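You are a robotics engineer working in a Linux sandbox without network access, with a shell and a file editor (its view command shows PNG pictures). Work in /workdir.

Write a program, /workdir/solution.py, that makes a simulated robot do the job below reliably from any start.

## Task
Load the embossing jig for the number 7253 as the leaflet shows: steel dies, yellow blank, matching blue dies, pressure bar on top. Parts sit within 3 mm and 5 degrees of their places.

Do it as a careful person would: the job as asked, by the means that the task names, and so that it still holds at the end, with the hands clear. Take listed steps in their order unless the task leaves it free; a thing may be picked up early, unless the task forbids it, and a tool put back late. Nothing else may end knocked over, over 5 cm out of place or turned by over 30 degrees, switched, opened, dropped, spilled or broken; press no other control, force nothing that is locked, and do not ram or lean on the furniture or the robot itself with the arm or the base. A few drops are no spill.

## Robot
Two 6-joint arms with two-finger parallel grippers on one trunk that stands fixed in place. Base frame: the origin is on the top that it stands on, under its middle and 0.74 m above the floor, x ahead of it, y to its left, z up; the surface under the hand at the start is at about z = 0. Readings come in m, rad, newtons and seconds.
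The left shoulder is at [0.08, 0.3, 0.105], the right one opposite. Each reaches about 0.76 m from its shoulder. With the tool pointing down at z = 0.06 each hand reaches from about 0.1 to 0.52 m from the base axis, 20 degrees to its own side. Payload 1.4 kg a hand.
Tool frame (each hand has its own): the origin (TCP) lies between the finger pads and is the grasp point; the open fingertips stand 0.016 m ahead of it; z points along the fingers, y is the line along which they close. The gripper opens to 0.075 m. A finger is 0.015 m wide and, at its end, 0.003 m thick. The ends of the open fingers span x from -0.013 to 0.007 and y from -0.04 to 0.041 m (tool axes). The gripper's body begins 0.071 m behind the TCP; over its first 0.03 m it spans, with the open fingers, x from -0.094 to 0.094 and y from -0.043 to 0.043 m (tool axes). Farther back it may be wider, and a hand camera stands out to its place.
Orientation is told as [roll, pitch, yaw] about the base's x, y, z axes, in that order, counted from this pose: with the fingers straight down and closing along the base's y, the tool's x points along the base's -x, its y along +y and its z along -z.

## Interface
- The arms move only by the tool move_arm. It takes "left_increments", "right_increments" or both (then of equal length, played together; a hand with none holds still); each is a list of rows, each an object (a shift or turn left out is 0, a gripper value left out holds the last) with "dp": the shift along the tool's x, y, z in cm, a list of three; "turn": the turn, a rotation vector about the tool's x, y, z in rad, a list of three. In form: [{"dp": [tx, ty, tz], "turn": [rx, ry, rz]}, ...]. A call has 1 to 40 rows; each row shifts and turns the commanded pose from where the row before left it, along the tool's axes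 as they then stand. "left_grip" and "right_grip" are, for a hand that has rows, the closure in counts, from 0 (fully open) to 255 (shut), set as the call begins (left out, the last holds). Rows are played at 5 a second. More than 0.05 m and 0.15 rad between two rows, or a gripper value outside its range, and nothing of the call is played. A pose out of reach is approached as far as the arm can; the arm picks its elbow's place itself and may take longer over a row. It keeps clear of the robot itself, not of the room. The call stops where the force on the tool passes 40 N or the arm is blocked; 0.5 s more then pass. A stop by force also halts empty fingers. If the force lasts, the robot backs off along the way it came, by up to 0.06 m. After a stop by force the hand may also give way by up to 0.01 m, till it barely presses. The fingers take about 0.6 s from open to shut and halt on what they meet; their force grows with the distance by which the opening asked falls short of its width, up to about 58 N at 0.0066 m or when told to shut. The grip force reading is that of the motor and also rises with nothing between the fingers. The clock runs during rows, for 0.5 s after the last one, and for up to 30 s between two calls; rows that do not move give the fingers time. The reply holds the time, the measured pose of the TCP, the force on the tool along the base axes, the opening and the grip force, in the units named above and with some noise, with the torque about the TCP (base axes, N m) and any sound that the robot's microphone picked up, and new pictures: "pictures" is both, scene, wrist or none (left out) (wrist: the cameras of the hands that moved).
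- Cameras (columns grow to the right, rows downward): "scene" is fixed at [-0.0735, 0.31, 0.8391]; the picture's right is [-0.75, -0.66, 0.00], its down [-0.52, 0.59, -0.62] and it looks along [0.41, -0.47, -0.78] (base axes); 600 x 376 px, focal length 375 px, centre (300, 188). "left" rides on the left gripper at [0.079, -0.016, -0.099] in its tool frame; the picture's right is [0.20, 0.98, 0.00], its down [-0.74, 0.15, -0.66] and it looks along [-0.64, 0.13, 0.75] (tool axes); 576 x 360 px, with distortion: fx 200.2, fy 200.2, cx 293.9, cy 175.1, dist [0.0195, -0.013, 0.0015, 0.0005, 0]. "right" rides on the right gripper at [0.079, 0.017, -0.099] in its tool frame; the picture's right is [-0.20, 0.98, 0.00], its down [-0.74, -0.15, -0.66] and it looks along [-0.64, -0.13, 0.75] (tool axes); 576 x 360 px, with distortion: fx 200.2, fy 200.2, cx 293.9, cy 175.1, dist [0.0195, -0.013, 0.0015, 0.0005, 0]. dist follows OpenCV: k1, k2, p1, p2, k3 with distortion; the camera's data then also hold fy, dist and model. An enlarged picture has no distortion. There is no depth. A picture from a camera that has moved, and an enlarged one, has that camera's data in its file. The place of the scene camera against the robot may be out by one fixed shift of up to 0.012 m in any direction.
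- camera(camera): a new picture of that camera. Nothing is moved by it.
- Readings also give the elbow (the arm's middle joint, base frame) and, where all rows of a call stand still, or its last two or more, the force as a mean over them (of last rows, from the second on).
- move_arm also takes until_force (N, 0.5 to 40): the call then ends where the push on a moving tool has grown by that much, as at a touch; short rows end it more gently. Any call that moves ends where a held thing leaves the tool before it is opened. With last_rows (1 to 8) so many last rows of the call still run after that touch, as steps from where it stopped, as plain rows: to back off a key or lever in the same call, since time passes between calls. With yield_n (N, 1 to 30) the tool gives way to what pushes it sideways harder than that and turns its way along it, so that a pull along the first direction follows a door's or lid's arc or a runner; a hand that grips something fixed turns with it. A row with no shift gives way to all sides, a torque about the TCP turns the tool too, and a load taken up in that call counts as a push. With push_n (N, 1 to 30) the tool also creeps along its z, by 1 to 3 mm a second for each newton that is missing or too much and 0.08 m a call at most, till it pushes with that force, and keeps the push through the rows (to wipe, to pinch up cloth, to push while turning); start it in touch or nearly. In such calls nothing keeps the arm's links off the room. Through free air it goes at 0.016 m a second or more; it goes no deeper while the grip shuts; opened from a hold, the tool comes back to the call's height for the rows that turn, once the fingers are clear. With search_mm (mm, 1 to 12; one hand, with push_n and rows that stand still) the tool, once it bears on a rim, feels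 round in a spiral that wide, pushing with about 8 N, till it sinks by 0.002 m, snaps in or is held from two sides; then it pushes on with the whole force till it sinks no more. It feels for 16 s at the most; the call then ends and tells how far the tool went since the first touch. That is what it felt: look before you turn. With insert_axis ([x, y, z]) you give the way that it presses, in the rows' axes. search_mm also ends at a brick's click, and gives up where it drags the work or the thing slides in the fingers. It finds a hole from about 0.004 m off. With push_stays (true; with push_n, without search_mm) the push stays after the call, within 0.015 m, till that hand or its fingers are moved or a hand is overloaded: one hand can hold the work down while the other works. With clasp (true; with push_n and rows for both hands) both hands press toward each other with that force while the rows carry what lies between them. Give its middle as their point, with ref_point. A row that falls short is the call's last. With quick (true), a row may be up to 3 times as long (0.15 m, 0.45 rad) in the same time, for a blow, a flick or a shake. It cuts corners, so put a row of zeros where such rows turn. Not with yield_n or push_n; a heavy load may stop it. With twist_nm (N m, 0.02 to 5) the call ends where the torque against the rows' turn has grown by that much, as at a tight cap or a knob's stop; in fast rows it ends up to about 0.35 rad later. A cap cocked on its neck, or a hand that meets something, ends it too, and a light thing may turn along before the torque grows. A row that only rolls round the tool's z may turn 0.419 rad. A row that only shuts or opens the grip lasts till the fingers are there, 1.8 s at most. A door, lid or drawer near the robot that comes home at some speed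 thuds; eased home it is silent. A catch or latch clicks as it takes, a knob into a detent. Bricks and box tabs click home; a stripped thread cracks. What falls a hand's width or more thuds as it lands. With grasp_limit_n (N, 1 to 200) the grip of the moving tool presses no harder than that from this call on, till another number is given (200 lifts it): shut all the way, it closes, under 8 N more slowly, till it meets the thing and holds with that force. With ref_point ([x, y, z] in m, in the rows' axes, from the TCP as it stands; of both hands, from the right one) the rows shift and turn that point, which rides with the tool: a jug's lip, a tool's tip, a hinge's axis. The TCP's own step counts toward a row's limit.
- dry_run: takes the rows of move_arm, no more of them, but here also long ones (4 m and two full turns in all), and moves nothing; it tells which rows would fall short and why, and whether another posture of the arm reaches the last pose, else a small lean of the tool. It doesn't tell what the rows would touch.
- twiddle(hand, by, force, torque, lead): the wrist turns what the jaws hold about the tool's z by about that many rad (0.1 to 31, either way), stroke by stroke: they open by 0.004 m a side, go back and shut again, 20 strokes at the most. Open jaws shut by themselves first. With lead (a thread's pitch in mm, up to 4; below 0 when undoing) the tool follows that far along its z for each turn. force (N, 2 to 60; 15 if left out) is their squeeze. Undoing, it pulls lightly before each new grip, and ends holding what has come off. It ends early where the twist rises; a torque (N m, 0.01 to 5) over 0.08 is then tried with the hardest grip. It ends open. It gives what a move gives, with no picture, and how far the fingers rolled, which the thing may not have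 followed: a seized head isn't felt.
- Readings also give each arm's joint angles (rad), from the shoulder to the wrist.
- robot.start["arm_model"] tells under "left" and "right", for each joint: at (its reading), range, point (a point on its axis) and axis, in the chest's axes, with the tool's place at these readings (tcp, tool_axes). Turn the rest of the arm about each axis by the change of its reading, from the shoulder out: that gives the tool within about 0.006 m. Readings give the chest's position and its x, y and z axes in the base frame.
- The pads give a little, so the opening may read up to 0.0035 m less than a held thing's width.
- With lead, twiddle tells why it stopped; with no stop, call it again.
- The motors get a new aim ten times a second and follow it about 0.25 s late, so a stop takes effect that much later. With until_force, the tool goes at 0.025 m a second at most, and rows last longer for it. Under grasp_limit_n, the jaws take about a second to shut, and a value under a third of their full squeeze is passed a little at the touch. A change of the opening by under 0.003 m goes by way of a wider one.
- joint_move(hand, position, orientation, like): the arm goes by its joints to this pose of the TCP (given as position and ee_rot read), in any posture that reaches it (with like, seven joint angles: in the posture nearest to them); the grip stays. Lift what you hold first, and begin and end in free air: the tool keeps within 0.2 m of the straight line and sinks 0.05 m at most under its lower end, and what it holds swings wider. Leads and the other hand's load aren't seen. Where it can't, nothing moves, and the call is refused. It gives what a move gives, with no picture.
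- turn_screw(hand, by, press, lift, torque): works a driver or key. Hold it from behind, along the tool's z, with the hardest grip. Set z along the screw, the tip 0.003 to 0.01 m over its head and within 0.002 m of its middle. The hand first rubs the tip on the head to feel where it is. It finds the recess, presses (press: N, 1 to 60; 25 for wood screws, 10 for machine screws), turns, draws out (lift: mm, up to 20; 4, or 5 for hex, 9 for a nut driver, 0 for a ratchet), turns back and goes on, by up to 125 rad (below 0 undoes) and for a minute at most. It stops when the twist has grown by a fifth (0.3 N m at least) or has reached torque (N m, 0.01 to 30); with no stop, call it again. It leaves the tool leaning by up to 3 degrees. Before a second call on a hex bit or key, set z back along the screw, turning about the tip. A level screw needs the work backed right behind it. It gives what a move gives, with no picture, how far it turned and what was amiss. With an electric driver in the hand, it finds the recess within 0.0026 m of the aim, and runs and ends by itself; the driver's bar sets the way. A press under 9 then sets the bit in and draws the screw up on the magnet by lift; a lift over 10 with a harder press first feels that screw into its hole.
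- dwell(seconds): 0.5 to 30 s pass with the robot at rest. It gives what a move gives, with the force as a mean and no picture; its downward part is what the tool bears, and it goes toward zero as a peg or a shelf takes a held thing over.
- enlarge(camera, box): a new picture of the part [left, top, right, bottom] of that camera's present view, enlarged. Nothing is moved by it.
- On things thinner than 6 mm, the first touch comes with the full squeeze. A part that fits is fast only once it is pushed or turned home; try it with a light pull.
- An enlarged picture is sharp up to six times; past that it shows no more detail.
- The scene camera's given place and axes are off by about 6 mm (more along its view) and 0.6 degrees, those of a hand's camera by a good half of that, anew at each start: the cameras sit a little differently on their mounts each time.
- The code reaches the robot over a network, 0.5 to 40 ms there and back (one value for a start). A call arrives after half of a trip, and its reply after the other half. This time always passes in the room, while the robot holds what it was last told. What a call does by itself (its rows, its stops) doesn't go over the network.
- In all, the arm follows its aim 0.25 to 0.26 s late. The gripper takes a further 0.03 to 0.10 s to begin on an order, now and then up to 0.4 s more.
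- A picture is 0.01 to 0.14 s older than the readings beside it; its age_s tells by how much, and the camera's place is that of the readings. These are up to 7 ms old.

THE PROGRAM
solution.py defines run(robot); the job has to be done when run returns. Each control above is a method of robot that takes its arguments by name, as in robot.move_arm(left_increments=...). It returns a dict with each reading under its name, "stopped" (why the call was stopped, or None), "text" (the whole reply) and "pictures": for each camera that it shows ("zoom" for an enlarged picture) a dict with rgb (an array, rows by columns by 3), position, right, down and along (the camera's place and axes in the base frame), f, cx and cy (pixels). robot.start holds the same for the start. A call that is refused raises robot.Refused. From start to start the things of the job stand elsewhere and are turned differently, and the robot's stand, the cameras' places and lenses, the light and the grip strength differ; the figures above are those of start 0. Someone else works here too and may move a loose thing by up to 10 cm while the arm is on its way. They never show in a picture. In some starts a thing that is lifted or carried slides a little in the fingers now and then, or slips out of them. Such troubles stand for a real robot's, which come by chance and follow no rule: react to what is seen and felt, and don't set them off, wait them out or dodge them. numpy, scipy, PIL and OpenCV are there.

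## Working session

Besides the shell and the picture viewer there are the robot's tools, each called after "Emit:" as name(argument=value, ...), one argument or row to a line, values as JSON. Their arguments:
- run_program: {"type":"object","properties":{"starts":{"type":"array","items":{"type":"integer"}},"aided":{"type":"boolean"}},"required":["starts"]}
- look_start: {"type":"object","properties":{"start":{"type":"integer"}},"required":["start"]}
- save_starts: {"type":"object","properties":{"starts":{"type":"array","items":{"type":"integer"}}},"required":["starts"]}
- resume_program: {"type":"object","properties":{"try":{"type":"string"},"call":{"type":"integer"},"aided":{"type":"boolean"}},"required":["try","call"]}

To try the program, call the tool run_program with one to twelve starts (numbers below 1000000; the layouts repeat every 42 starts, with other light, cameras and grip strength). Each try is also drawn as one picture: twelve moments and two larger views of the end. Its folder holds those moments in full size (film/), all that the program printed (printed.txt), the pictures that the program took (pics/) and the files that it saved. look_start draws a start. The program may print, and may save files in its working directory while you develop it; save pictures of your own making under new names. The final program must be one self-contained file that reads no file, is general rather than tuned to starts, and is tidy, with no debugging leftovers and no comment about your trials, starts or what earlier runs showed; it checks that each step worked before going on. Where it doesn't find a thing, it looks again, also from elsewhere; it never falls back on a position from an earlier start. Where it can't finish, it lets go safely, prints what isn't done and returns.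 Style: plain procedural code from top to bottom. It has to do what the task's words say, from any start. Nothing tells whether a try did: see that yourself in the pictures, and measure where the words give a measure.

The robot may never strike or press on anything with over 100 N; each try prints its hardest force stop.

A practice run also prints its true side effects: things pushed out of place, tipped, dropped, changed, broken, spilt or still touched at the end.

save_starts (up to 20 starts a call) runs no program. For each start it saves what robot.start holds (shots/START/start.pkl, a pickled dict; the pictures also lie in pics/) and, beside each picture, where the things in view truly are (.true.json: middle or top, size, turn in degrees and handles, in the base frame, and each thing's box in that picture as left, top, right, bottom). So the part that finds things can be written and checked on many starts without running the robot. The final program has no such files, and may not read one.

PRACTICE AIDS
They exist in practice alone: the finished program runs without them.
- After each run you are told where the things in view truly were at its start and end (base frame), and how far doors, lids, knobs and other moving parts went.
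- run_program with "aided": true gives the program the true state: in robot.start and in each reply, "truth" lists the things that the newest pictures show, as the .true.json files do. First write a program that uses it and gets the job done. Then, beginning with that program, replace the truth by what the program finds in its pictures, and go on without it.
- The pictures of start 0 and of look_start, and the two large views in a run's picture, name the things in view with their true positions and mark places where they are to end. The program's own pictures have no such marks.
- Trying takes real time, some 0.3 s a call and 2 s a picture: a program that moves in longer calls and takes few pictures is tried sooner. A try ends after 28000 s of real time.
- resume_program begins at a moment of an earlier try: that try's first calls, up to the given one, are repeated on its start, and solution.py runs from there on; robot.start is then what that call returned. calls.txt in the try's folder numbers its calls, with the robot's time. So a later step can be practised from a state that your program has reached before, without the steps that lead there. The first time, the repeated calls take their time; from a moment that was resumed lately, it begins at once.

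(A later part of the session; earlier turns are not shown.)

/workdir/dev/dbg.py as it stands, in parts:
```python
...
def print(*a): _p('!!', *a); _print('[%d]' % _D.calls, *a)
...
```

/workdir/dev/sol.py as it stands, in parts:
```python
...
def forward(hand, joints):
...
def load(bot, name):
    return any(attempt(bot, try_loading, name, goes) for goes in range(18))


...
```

```bash
cd /workdir/runs; for d in 036_* 040_*; do if grep -q "GRASP bar.*span 14" $d/dbg.txt; then echo == $d; sed -n '/DROP bar/,$p' $d/dbg.txt | grep -E "GRASP|held|aside|NEAR|!!|SEATED" | cut -c1-150 | head -14; fi; done; cd ../dev;  python - <<'E'
from ld import *
L=pickle.load(open(f'../runs/040_start64/log.pkl','rb'))
for k,d in L:
    if k=='move' and 795<=d['id']<=806:
        T=forward(d['hand'],d['q'])
        print(d['id'],d['by'],d['rows'],'cmd',1000*forward(d['hand'],d['cmd'])[:3,3],'read',1000*T[:3,3],100*T[:3,2],'F',np.array(d['F']),'w%.1f'%(1000*d['w']))
E
```

```text
== 036_start47
[610  784] !! Test drop.
[611  785] !! The bar has slipped out of the fingers.
[621  804]  NEAR left bar [328.6 -31.9  61.9] r[ 0.2 57.3] y109.5 tilt 90 TRUE[330 -32 z52 y-91 t90] q0.31
[621  804] !! No hand can take the bar where it lies.
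[624  810] GRASP bar right cost 0.4 span 14 z-axis [98.5 17.4  0. ] at [328.6 -31.9  61.9] r[ 0.2 57.3] y109.5
[643  842]  held [3.  6.9 9.5] n [   0. -100.   -0.] True w13.8
[648  855]  held [-7.2  9.9  1.2] n [   1. -100.   -0.] True w13.8
[658  873]  aside
[659  873] GRASP bar right cost 0.4 span 18 z-axis [  0.   17.4 -98.5] at [262.2 -26.7   0. ] r[-0. -0.] y0.2
[678  894]  held [ 6.6 -0.1 18. ] n [-16.  -0. -99.] True w17.8
[735  976] SEATED bar [ 0.4 -2.3  0.5] r[ 0.3 -0.5] y0.1 q1.00 jig [349.2 -31.5   5.2] r[0.6 0.2] y-90.5 TRUE[346 -32 z0 y-91 t0]
[737  982] !! The jig is loaded.
== 036_start50
[651  840] !! Test drop.
[652  841] !! The bar has slipped out of the fingers.
[665  870]  NEAR right bar [ 413.6 -280.    99.3] r[-29.9 -48.7] y-82.0 tilt 94 TRUE[377 -339 z0 y59 t0] q0.61
[666  870] GRASP bar right cost 0.4 span 14 z-axis [ 98.5 -17.4  -0. ] at [ 413.6 -280.    99.3] r[-29.9 -48.7] y-82.0
[668  873] !! The bar has been moved.
[669  874] GRASP bar right cost 1.5 span 14 z-axis [ 94.  -34.2  -0. ] at [ 395.4 -308.8   70.8] r[-30.1 -48.6] y-69.0
[671  876] !! The bar has been moved.
[672  877] GRASP bar right cost 1.5 span 14 z-axis [100.   0.   0.] at [ 378.7 -341.2   57.6] r[-29.8 -48.7] y-52.0
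[697  900] !! The fingers have missed the bar.
[699  903] GRASP bar right cost 1.5 span 14 z-axis [100.   0.   0.] at [ 346.5 -396.1   38.6] r[-29.8 -48.7] y-46.8
[701  910] !! The bar does not lie where it was seen.
[704  917]  NEAR right bar [ 380.4 -337.6   -4.1] r[-5.3 -3.7] y149.4 tilt 7 TRUE[377 -339 z0 y59 t0] q0.46
[705  918] GRASP bar right cost 1.5 span 18 z-axis [ -0.  -34.2 -94. ] at [ 380.4 -337.6   -4.1] r[-5.3 -3.7] y149.4
[732  949]  held [ 2.1 -0.3 17.9] n [-34.   0. -94.] True w17.8
== 040_start64
[751 1020] !! Test drop.
[752 1021] !! The bar has slipped out of the fingers.
[759 1039] !! The bar does not lie where it was seen.
[767 1053]  NEAR right bar [323.9 -25.6  72.9] r[-0.1 57.3] y-43.4 tilt 88 TRUE[328 -30 z52 y-90 t90] q0.41
[770 1058] GRASP bar left cost 0.4 span 14 z-axis [ 98.5 -17.4  -0. ] at [323.9 -25.6  72.9] r[-0.1 57.3] y-43.4
[790 1091]  held [ 1.1 -6.9  8.8] n [ -0. 100.   0.] True w13.8
[795 1103]  held [-5.6 -9.5  0.4] n [  0. 100.  -0.] True w13.8
[804 1118]  aside
[808 1125] GRASP bar right cost 0.4 span 18 z-axis [  0.   17.4 -98.5] at [262.9 -30.    0. ] r[0. 0.] y0.3
[810 1131] !! The bar does not lie where it was seen.
[814 1138]  NEAR right bar [281.9 -27.7  10.9] r[ 1.2 57.3] y-6.6 tilt 90 TRUE[283 -27 z0 y-91 t90] q0.75
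[815 1140] GRASP bar right cost 5.5 span 14 z-axis [91.9 34.2 19.5] at [281.9 -27.7  10.9] r[ 1.2 57.3] y-6.6
[841 1188] !! The fingers have not got down beside the bar.
[848 1205]  NEAR right bar [296.1 -28.3   9. ] r[ -1.4 -57.3] y99.6 tilt 90 TRUE[283 -27 z0 y-91 t90] q0.20
797 lower 3 cmd [253.9 -31.5  39.4] read [245.3 -34.1  27.4] [ 71.7 -23.  -65.8] F [-0.4 -2.6 -2.9] w13.8
798 sink 6 cmd [259.1 -29.7  23.5] read [253.3 -32.8  25.8] [ 76.5 -21.8 -60.6] F [-2.8 -0.3  2.6] w13.8
799 sink 5 cmd [258.5 -30.1  21. ] read [254.5 -33.2  25.7] [ 77.1 -21.6 -59.8] F [-3.5 -0.5  4. ] w13.8
800 sink 7 cmd [258.5 -30.1  15.9] read [255.6 -33.5  25.3] [ 78.  -21.6 -58.8] F [-3.3  1.1  4.6] w13.8
801 let_go 2 cmd [260.5 -30.   28.1] read [255.6 -33.3  25.8] [ 78.1 -21.4 -58.7] F [-1.6 -0.5 -0.4] w13.8
802 let_go 5 cmd [260.5 -30.   28.1] read [257.9 -33.1  28.4] [ 79.4 -21.  -57. ] F [-0.9 -0.8  0.5] w16.9
803 let_go 7 cmd [241.  -30.4  52.8] read [242.3 -28.7  46.8] [ 80.2 -20.6 -56. ] F [ 0.1 -0.6 -0.9] w16.6
804 lift 8 cmd [242.8 -29.6  89.7] read [242.7 -28.1  81.7] [ 80.5 -20.1 -55.8] F [ 0.2 -0.8 -0.8] w16.6
805 travel 17 cmd [ 94.3 114.7 238.2] read [ 96.4 113.3 234.9] [  7.  -42.  -90.5] F [-0.2 -0.5 -1.1] w16.6
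```

```bash
cd /workdir/dev; wc -c src/*.py; cat src/a_geometry.py; cat src/c_motion.py
```

```text
  8551 src/a_geometry.py
 28939 src/b_vision.py
 10491 src/c_motion.py
 26718 src/d_plan.py
 13639 src/e_job.py
 17841 src/f_run.py
106179 total
"""Loads the embossing jig: steel dies, yellow blank, blue dies, pressure bar.

The hand cameras find the things and measure their poses by fitting edge models to the pictures. Each part is
picked up, turned or handed over by way of the table where the arms need that, steered over its pins by sight
and lowered. Lengths are in metres, angles in radians, poses are 4 x 4 matrices in the base frame.
"""
from contextlib import suppress
from functools import lru_cache
from itertools import compress, product
from types import SimpleNamespace

import cv2
import numpy as np
from scipy.spatial.transform import Rotation

# ---------------------------------------------------------------- the things
# A thing's frame has its origin under its middle. A part's x runs across it and its y along it, toward the top
# of the digit. The jig's x runs along it and its y away from the yellow stripe.

NUMBER, DIES = '7253', ('steel', 'blue')
ORDER = ['steel ' + d for d in NUMBER] + ['blank'] + ['blue ' + d for d in NUMBER] + ['bar']
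SIZE = {'jig': (0.29, 0.1, 0.016), 'steel': (0.032, 0.068, 0.014), 'blue': (0.032, 0.068, 0.014),
        'blank': (0.045, 0.22, 0.001), 'bar': (0.018, 0.26, 0.014)}
COLOUR = {'jig': 'green', 'steel': 'grey', 'blue': 'blue', 'blank': 'yellow', 'bar': 'red'}
SEAT = {'steel': 0.016, 'blank': 0.032, 'blue': 0.033, 'bar': 0.047}
FEET, BATTEN, RELIEF, PIN_TOP, POST_TOP = 0.005, 0.018, 0.002, 0.045, 0.066
# Holes as (y, radius); pins and posts as (x, y, radius, radius of the tip, top).
HOLES = {kind: [(0.02645, 0.0032), (-0.02553, 0.0022)] for kind in DIES}
HOLES['bar'] = [(0.117, 0.0055), (-0.117, 0.0055)]
PINS = [(x, y, radius, tip, PIN_TOP) for x in (-0.075, -0.025, 0.025, 0.075)
        for y, radius, tip in ((0.02645, 0.0027, 0.0017), (-0.02553, 0.00175, 0.001))]
PINS += [(x, 0.0, 0.00465, 0.0032, POST_TOP) for x in (-0.117, 0.117)]
# Outlines of the digits, anticlockwise, in tenths of a millimetre.
DIGITS = {
    '7': """102,149 -102,149 -102,100 45,100 2,33 -32,-29 -53,-94 -58,-149 3,-149 7,-103 18,-57 30,-25 52,21
            102,102""",
    '2': """-57,138 -73,127 -87,111 -97,88 -100,69 -44,65 -35,86 -24,99 -7,105 10,105 23,101 34,91 39,78 39,55
            32,38 23,26 3,6 -51,-38 -90,-84 -104,-109 -104,-149 103,-149 103,-104 -33,-104 -19,-79 9,-54 62,-11
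            86,19 94,34 98,51 97,87 89,109 81,120 65,134 49,142 20,150 -25,148""",
    '5': """-88,149 -98,-16 -42,-16 -33,-7 -18,1 -9,3 15,1 30,-7 39,-18 46,-38 46,-57 38,-82 26,-94 10,-101
            -11,-102 -32,-95 -41,-86 -50,-68 -106,-73 -101,-95 -93,-110 -76,-128 -47,-143 -17,-150 13,-150
            43,-142 71,-127 88,-109 98,-92 105,-69 106,-28 98,1 85,21 73,32 54,43 26,50 -4,49 -41,34 -36,106
            89,106 89,149""",
    '3': """12,150 -24,147 -56,137 -84,113 -93,98 -99,69 -45,65 -37,86 -25,97 -10,103 3,103 23,98 31,90 38,74
            36,49 22,33 8,27 -31,24 -31,-21 7,-21 32,-31 44,-48 45,-69 39,-86 23,-99 -5,-103 -30,-94 -42,-80
            -48,-63 -105,-67 -102,-85 -93,-106 -84,-119 -63,-136 -37,-146 -19,-150 29,-148 59,-139 76,-128
            89,-115 103,-80 104,-59 101,-41 88,-19 76,-9 44,5 76,23 87,36 96,63 96,83 84,115 67,132 45,143"""}
DIGITS = {d: np.array([p.split(',') for p in text.split()], float) / 1e4 for d, text in DIGITS.items()}

# ---------------------------------------------------------------- the arms
# Joints: turn of the base, shoulder, elbow, wrist pitch, wrist side tilt, roll.

HANDS = ('left', 'right')
SIDE = {'left': 1, 'right': -1}
BASE = {hand: np.array([0.06, 0.3 * SIDE[hand], 0.105]) for hand in HANDS}
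SHOULDER, UPPER_ARM, FOREARM, KINK, WRIST = 0.02, 0.264, np.hypot(0.245, 0.06), np.arctan2(0.06, 0.245), 0.074
TOOL = np.array([0.044, 0.0, 0.1663])
LIMITS = np.array([[-2.58, 2.58], [-1.536, 2.059], [KINK + 0.15, 3.054], [-1.536, 1.536], [-1.535, 1.535],
                   [-2.059, 2.059]])
DOWN = np.diag([-1.0, 1.0, -1.0])
FRICTION = np.radians([0.08, 0.42, 0.45, 0.17, 0.14, 0.15])
OPEN = 0.075


def rotation(vector):
    return cv2.Rodrigues(np.asarray(vector, float).reshape(3, 1))[0]


def turn_of(matrix):
    return Rotation.from_matrix(matrix[:3, :3]).as_rotvec()


def rx(angle):
    return rotation([angle, 0, 0])


def ry(angle):
    return rotation([0, angle, 0])


def rz(angle):
    return rotation([0, 0, angle])


def pose(axes=np.eye(3), place=(0, 0, 0)):
    result = np.eye(4)
    result[:3, :3], result[:3, 3] = axes, place
    return result


def inverse(frame):
    return pose(frame[:3, :3].T, -frame[:3, :3].T @ frame[:3, 3])


def apply(frame, points):
    return np.asarray(points, float) @ frame[:3, :3].T + frame[:3, 3]


def shifted(frame, shift):
    return pose(frame[:3, :3], frame[:3, 3] + shift)


def raised(frame, height):
    return shifted(frame, [0, 0, height])


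def distance(a, b):
    return np.linalg.norm(a[:3, 3] - b[:3, 3])


def yaw_of(frame):
    return np.arctan2(frame[1, 0], frame[0, 0])


def tilt_of(frame):
    return np.arccos(np.clip(frame[2, 2], -1, 1))


def lying(x, y, z, yaw):
    return pose(rz(yaw), [x, y, z])


def wrap(angle):
    return (angle + np.pi) % (2 * np.pi) - np.pi


def unit(vectors):
    return vectors / (np.linalg.norm(vectors, axis=-1, keepdims=True) + 1e-12)


def ramp(value, zero, one):
    return np.clip((value - zero) / (one - zero), 0, 1)


def kind_of(name):
    return name.split()[0]


def corners(name, margin=0.0):
    width, length, height = SIZE[kind_of(name)]
    return np.array(list(product((-width / 2 - margin, width / 2 + margin),
                                 (-length / 2 - margin, length / 2 + margin), (0, height))))


def middle_of(name):
    return pose(place=[0, 0, SIZE[kind_of(name)][2] / 2])


def flips(name, frame):
    """The four poses of a part that fill the same box."""
    return [frame @ middle_of(name) @ pose(np.diag(signs)) @ inverse(middle_of(name))
            for signs in ((1, 1, 1), (-1, -1, 1), (1, -1, -1), (-1, 1, -1))]


def face_up(frame):
    """Which face of a thing at this pose is uppermost: 1, 2, 3 for its x, y, z, below zero for the opposite ones."""
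    axis = int(abs(frame[2, :3]).argmax())
    return (axis + 1) * int(np.sign(frame[2, axis]))


@lru_cache(None)
def stance(name, face):
    """A frame like a thing's own, and its size in it, for the thing standing with this face up."""
    size, up = np.array(SIZE[kind_of(name)]), np.eye(3)[abs(face) - 1] * np.sign(face)
    across = np.eye(3)[0 if abs(face) == 3 else 2]
    axes = np.c_[across, np.cross(up, across), up]
    return pose(axes, middle_of(name)[:3, 3] - up * size[abs(face) - 1] / 2), abs(size @ axes)


def foot_of(name, frame):
    return frame @ stance(name, face_up(frame))[0]


def settled(name, frame, z):
    """The pose at which a thing stands level, at height z, on the face that is lowest now."""
    foot = foot_of(name, frame)
    return lying(*foot[:2, 3], z, yaw_of(foot)) @ inverse(foot) @ frame


def slots(name):
    """The poses in the jig's frame that are right for a part."""
    kind = kind_of(name)
    if kind in DIES:
        return [lying(0.05 * (NUMBER.index(name[-1]) - 1.5), 0, SEAT[kind], 0)]
    return [lying(0, 0, SEAT[kind], yaw) for yaw in (np.pi / 2, -np.pi / 2)]


def forward(hand, joints):
    base, shoulder, elbow, wrist, side, roll = joints
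    forearm, pitch = shoulder + elbow - KINK, shoulder + elbow + wrist - np.pi
    out = SHOULDER + UPPER_ARM * np.sin(shoulder) + FOREARM * np.sin(forearm) - WRIST * np.sin(pitch)
    up = UPPER_ARM * np.cos(shoulder) + FOREARM * np.cos(forearm) - WRIST * np.cos(pitch)
    axes = rz(base) @ ry(pitch) @ rx(side) @ rz(roll) @ DOWN
    return pose(axes, BASE[hand] + [out * np.cos(base), out * np.sin(base), up] + axes @ TOOL)


def joints_for(hand, tool):
    """The joints for a tool pose; beyond its reach the arm is stretched toward it."""
    wrist = tool[:3, 3] - tool[:3, :3] @ TOOL - BASE[hand]
    base = np.arctan2(wrist[1], wrist[0])
    axes = rz(-base) @ tool[:3, :3] @ DOWN
    side, pitch = -np.arcsin(np.clip(axes[1, 2], -1, 1)), np.arctan2(axes[0, 2], axes[2, 2])
    out, up = np.hypot(wrist[0], wrist[1]) - SHOULDER + WRIST * np.sin(pitch), wrist[2] + WRIST * np.cos(pitch)
    bend = np.arccos(np.clip((out ** 2 + up ** 2 - UPPER_ARM ** 2 - FOREARM ** 2) / (2 * UPPER_ARM * FOREARM), -1, 1))
    shoulder = np.arctan2(out, up) - np.arctan2(FOREARM * np.sin(bend), UPPER_ARM + FOREARM * np.cos(bend))
    return np.array([base, shoulder, bend + KINK, np.pi + pitch - shoulder - bend - KINK, side,
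                     np.arctan2(axes[1, 0], axes[1, 1])])


# ---------------------------------------------------------------- the robot's state

# The model holds for each arm six joint offsets, two rates of sag and a shift, then the jig's x, y and yaw.
ARM_GUESS = [0, -0.005, 0.008, 0, 0, 0, 0.015, -0.003, 0, 0, -0.003]
ARM_DOUBT = [0.012, 0.012, 0.015, 0.035, 0.035, 0.04, 0.006, 0.005, 0.003, 0.003, 0.003]


class Trouble(Exception):
    """A step has not worked."""


def read_pose(reading, hand):
    return pose(Rotation.from_euler('xyz', reading[hand + '_ee_rot']).as_matrix() @ DOWN, reading[hand + '_position'])


def first_model(start):
    """The first guess at the model and its covariance. At the start the fingertips are read about right."""
    mix = np.eye(25)
    for first, hand in zip((0, 11), HANDS):
        tool = read_pose(start, hand)
        mix[first + 8:first + 11, first:first + 8] = np.transpose(
            [(tool - true_pose(1e-5 * e, hand, joints_for(hand, tool)))[:3, 3] for e in np.eye(25)[first:first + 8]]) / 1e-5
    return mix @ (ARM_GUESS * 2 + [0, 0, 0]), mix @ np.diag(np.square(ARM_DOUBT * 2 + [1, 1, 3])) @ mix.T


def new_bot(robot):
    """All that the program knows. traces holds the poses at which things were last seen for sure."""
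    start = robot.start
    bot = SimpleNamespace(robot=robot, reading=start, arms={}, lenses={}, things={}, traces={}, loaded={}, held=None,
                          tried=[], duds=[], floor=np.zeros(FLOOR.shape[:2], np.float32))
    bot.model, bot.doubt = first_model(start)
    for camera, picture in start['pictures'].items():
        bot.lenses[camera] = SimpleNamespace(pose=picture_pose(picture), f=picture['f'], cast=np.zeros(2),
                                             centre=np.array([picture['cx'], picture['cy']]),
                                             size=np.array(picture['rgb'].shape[1::-1]))
    for hand in HANDS:
        tool = read_pose(start, hand)
        bot.arms[hand] = SimpleNamespace(command=tool, side=np.zeros(6), trim=np.zeros(6), parked=False, adrift=False,
                                         mount=inverse(tool) @ bot.lenses[hand].pose)
    return bot


def forget(bot, name):
    bot.traces.setdefault(name, bot.things.pop(name))


def joint_errors(model, hand, joints):
    """How far the true joints are from their readings: fixed offsets, and the sag under the arm's weight."""
    errors = model[11 * HANDS.index(hand):]
    forearm = FOREARM * np.sin(joints[1] + joints[2] - KINK)
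    return errors[:6] + [0, errors[6] * (2 * UPPER_ARM * np.sin(joints[1]) + forearm), errors[7] * forearm, 0, 0, 0]


def arm_shift(model, hand):
    return model[11 * HANDS.index(hand):][8:11]


def true_pose(model, hand, joints):
    return shifted(forward(hand, joints + joint_errors(model, hand, joints)), arm_shift(model, hand))


def read_joints(bot, hand):
    return joints_for(hand, read_pose(bot.reading, hand))


def tool_pose(bot, hand):
    return true_pose(bot.model, hand, read_joints(bot, hand))


def motor_joints(bot, hand, tool):
    joints = joints_for(hand, shifted(tool, -arm_shift(bot.model, hand)))
    return joints - joint_errors(bot.model, hand, joints)


def radius_of(hand, frame):
    return np.linalg.norm(frame[:2, 3] - BASE[hand][:2])


def at_radius(hand, frame, radius):
    return shifted(frame, unit(np.r_[frame[:2, 3] - BASE[hand][:2], 0]) * (radius - radius_of(hand, frame)))


def leeway(bot, hand, tool):
    """The angle by which the joints, read and true, keep off their limits; below zero the pose is out of reach."""
    read, true = motor_joints(bot, hand, tool), joints_for(hand, at_radius(hand, tool, radius_of(hand, tool) + 0.003))
    least = joints_for(hand, shifted(tool, -arm_shift(bot.model, hand)))[2] - LIMITS[2, 0]
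    return min(least, np.min([read - LIMITS[:, 0], LIMITS[:, 1] - read]),
               np.min([true - LIMITS[:, 0], LIMITS[:, 1] - true]) + 0.035)


def opening(bot, hand):
    return bot.reading[hand + '_gripper_width']


def learn(bot, hand, name, found, z):
    """Corrects the model by the sight of a thing that lies level at height z; the jig also keeps its place.

    Returns the thing's pose under the corrected model.
    """
    joints, in_tool = read_joints(bot, hand), inverse(tool_pose(bot, hand)) @ found.pose

    def misfit(model):
        frame = true_pose(model, hand, joints) @ in_tool
        return np.r_[frame[:2, 3] - model[-3:-1], frame[2, 3] - z, -frame[1, 2], frame[0, 2],
                     wrap(yaw_of(frame) - model[-1])]

    used = list(range(6)) if name == 'jig' else [2, 3, 4]
    noise = (4 * found.error + np.diag(np.square([0.0013] * 3 + [0.006] * 3)))[np.ix_(used, used)]
    slopes = np.transpose([misfit(bot.model + 1e-5 * e) - misfit(bot.model) for e in np.eye(25)])[used] / 1e-5
    error = misfit(bot.model)[used]

    def surprise():
        return error @ np.linalg.solve(slopes @ bot.doubt @ slopes.T + noise, error)

    if name == 'jig' and surprise() > 25:
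        bot.doubt[-3:, -3:] += np.eye(3)
    if surprise() < 40:
        gain = bot.doubt @ slopes.T @ np.linalg.inv(slopes @ bot.doubt @ slopes.T + noise)
        bot.model, bot.doubt = bot.model - gain @ error, bot.doubt - gain @ slopes @ bot.doubt
        bot.doubt += np.diag(np.square(([0.0004] * 8 + [0.0001] * 3) * 2 + [0.0003, 0.0003, 0.001]))
    return tool_pose(bot, hand) @ in_tool


def look(bot, camera, points=None):
    """A new view from a camera: all that it sees, or enlarged so that it just shows these points."""
    lens = bot.lenses[camera]
    if camera in HANDS:
        lens.pose = tool_pose(bot, camera) @ bot.arms[camera].mount
    middle, half = lens.size / 2, lens.size / 2
    if points is not None:
        pixels = np.clip(project(lens, points), 0, lens.size)
        half = half * np.clip((np.ptp(pixels, axis=0) / lens.size).max(), 1 / 6, 1)
        middle = np.clip((pixels.min(0) + pixels.max(0)) / 2, half, lens.size - half)
    box = [int(value) for value in np.round([*(middle - half), *(middle + half)])]
    view = make_view(bot.robot.enlarge(camera=camera, box=box)['pictures']['zoom'], lens.pose, lens.cast)
    view.clear[:3], view.clear[-3:], view.clear[:, :3], view.clear[:, -3:] = 0, 0, 0, 0
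    if camera in HANDS:
        cover_hand(view, tool_pose(bot, camera), opening(bot, camera))
    return view


# ---------------------------------------------------------------- moving

def between(start, goal, step, angle):
    """Poses along the straight way to the goal, the goal included."""
    shift, turn = goal[:3, 3] - start[:3, 3], turn_of(inverse(start) @ goal)
    count = max(1, int(np.ceil(max(np.linalg.norm(shift) / step, np.linalg.norm(turn) / angle))))
    return [pose(start[:3, :3] @ rotation(turn * s), start[:3, 3] + shift * s) for s in np.arange(1, count + 1) / count]


def row_to(start, goal):
    step = inverse(start) @ goal
    return {'dp': (100 * step[:3, 3]).tolist(), 'turn': turn_of(step).tolist()}


def play(bot, hand, rows, width=None, **options):
    """Plays rows. A stop or a row that falls short leaves the arm adrift: its commanded pose is only known roughly."""
    arm = bot.arms[hand]
    arm.parked = False
    if width is not None:
        options[hand + '_grip'] = int(round(255 * (1 - np.clip(width, 0, OPEN) / OPEN)))
    for first in range(0, len(rows), 40):
        bot.reading = bot.robot.move_arm(**{hand + '_increments': rows[first:first + 40]}, **options)
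        arm.adrift |= bool(bot.reading['stopped']) or 'out of reach' in bot.reading['text']
        if bot.reading['stopped']:
            raise Trouble(f"the {hand} arm was stopped: {bot.reading['stopped']}")


def anchor(bot, hand):
    """Makes the measured pose the commanded one, by a move that goes nowhere."""
    arm, reading = bot.arms[hand], bot.reading
    arm.command, arm.trim = read_pose(reading, hand), np.zeros(6)
    with suppress(bot.robot.Refused):
        bot.reading = bot.robot.joint_move(hand=hand, position=reading[hand + '_position'],
                                           orientation=reading[hand + '_ee_rot'], like=reading[hand + '_joint angles'])
        arm.adrift = False


def move(bot, hand, goals, width=None, step=0.03, rest=1, free=True):
    """Takes the tool through the goals, leading each joint by its friction. In free air it learns what else lags."""
    if bot.arms[hand].adrift:
        anchor(bot, hand)
    arm, here, last, rows = bot.arms[hand], tool_pose(bot, hand), read_joints(bot, hand), []
    for goal in goals:
        for frame in between(here, goal, step, 0.12):
            wanted = motor_joints(bot, hand, frame)
            arm.side, last = np.clip(arm.side + (wanted - last) / 0.0015, -1, 1), wanted
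            for command in between(arm.command, forward(hand, wanted + arm.trim + FRICTION * arm.side), 0.045, 0.145):
                rows.append(row_to(arm.command, command))
                arm.command = command
        here = goal
    play(bot, hand, rows + [{}] * rest, width)
    if free:
        arm.trim = arm.trim + 0.7 * (last - read_joints(bot, hand))
        arm.adrift |= abs(arm.trim).max() > 0.04
        if distance(tool_pose(bot, hand), here) > 0.025:
            arm.adrift = True
            raise Trouble(f'the {hand} arm has not got to its goal')


def lower(bot, hand, goal, step, up=(0, 0, 1)):
    """Comes down on a line through the goal step by step, so that friction keeps each joint on one side."""
    height = max(tool_pose(bot, hand)[2, 3] - goal[2, 3], 0)
    for rest in np.linspace(height, 0, int(np.ceil(height / step)) + 1)[1:]:
        if tool_pose(bot, hand)[2, 3] - goal[2, 3] > rest + 0.0005:
            move(bot, hand, [shifted(goal, np.multiply(up, rest / up[2]))], step=0.012)


def sink(bot, hand, goal):
    """Goes down toward the goal until it is there or rests on something, pressing only lightly."""
    lead = 0.008
    while lead < 0.015:
        height = tool_pose(bot, hand)[2, 3] - goal[2, 3]
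        if height < 0.002:
            return
        move(bot, hand, [raised(goal, max(height - lead, 0.007 - lead))], step=0.003, rest=2, free=False)
        if tool_pose(bot, hand)[2, 3] - goal[2, 3] > height - 0.0015:
            lead += 0.005


def lift(bot, hand, height):
    """Raises the hand, straight up as far as the arm reaches."""
    here = tool_pose(bot, hand)
    move(bot, hand, [within_reach(bot, hand, raised(here, height * s)) for s in (0.1, 0.4, 0.7, 1)], step=0.008)


def grip(bot, hand, width, **options):
    play(bot, hand, [{}] * 5, width, **options)
```

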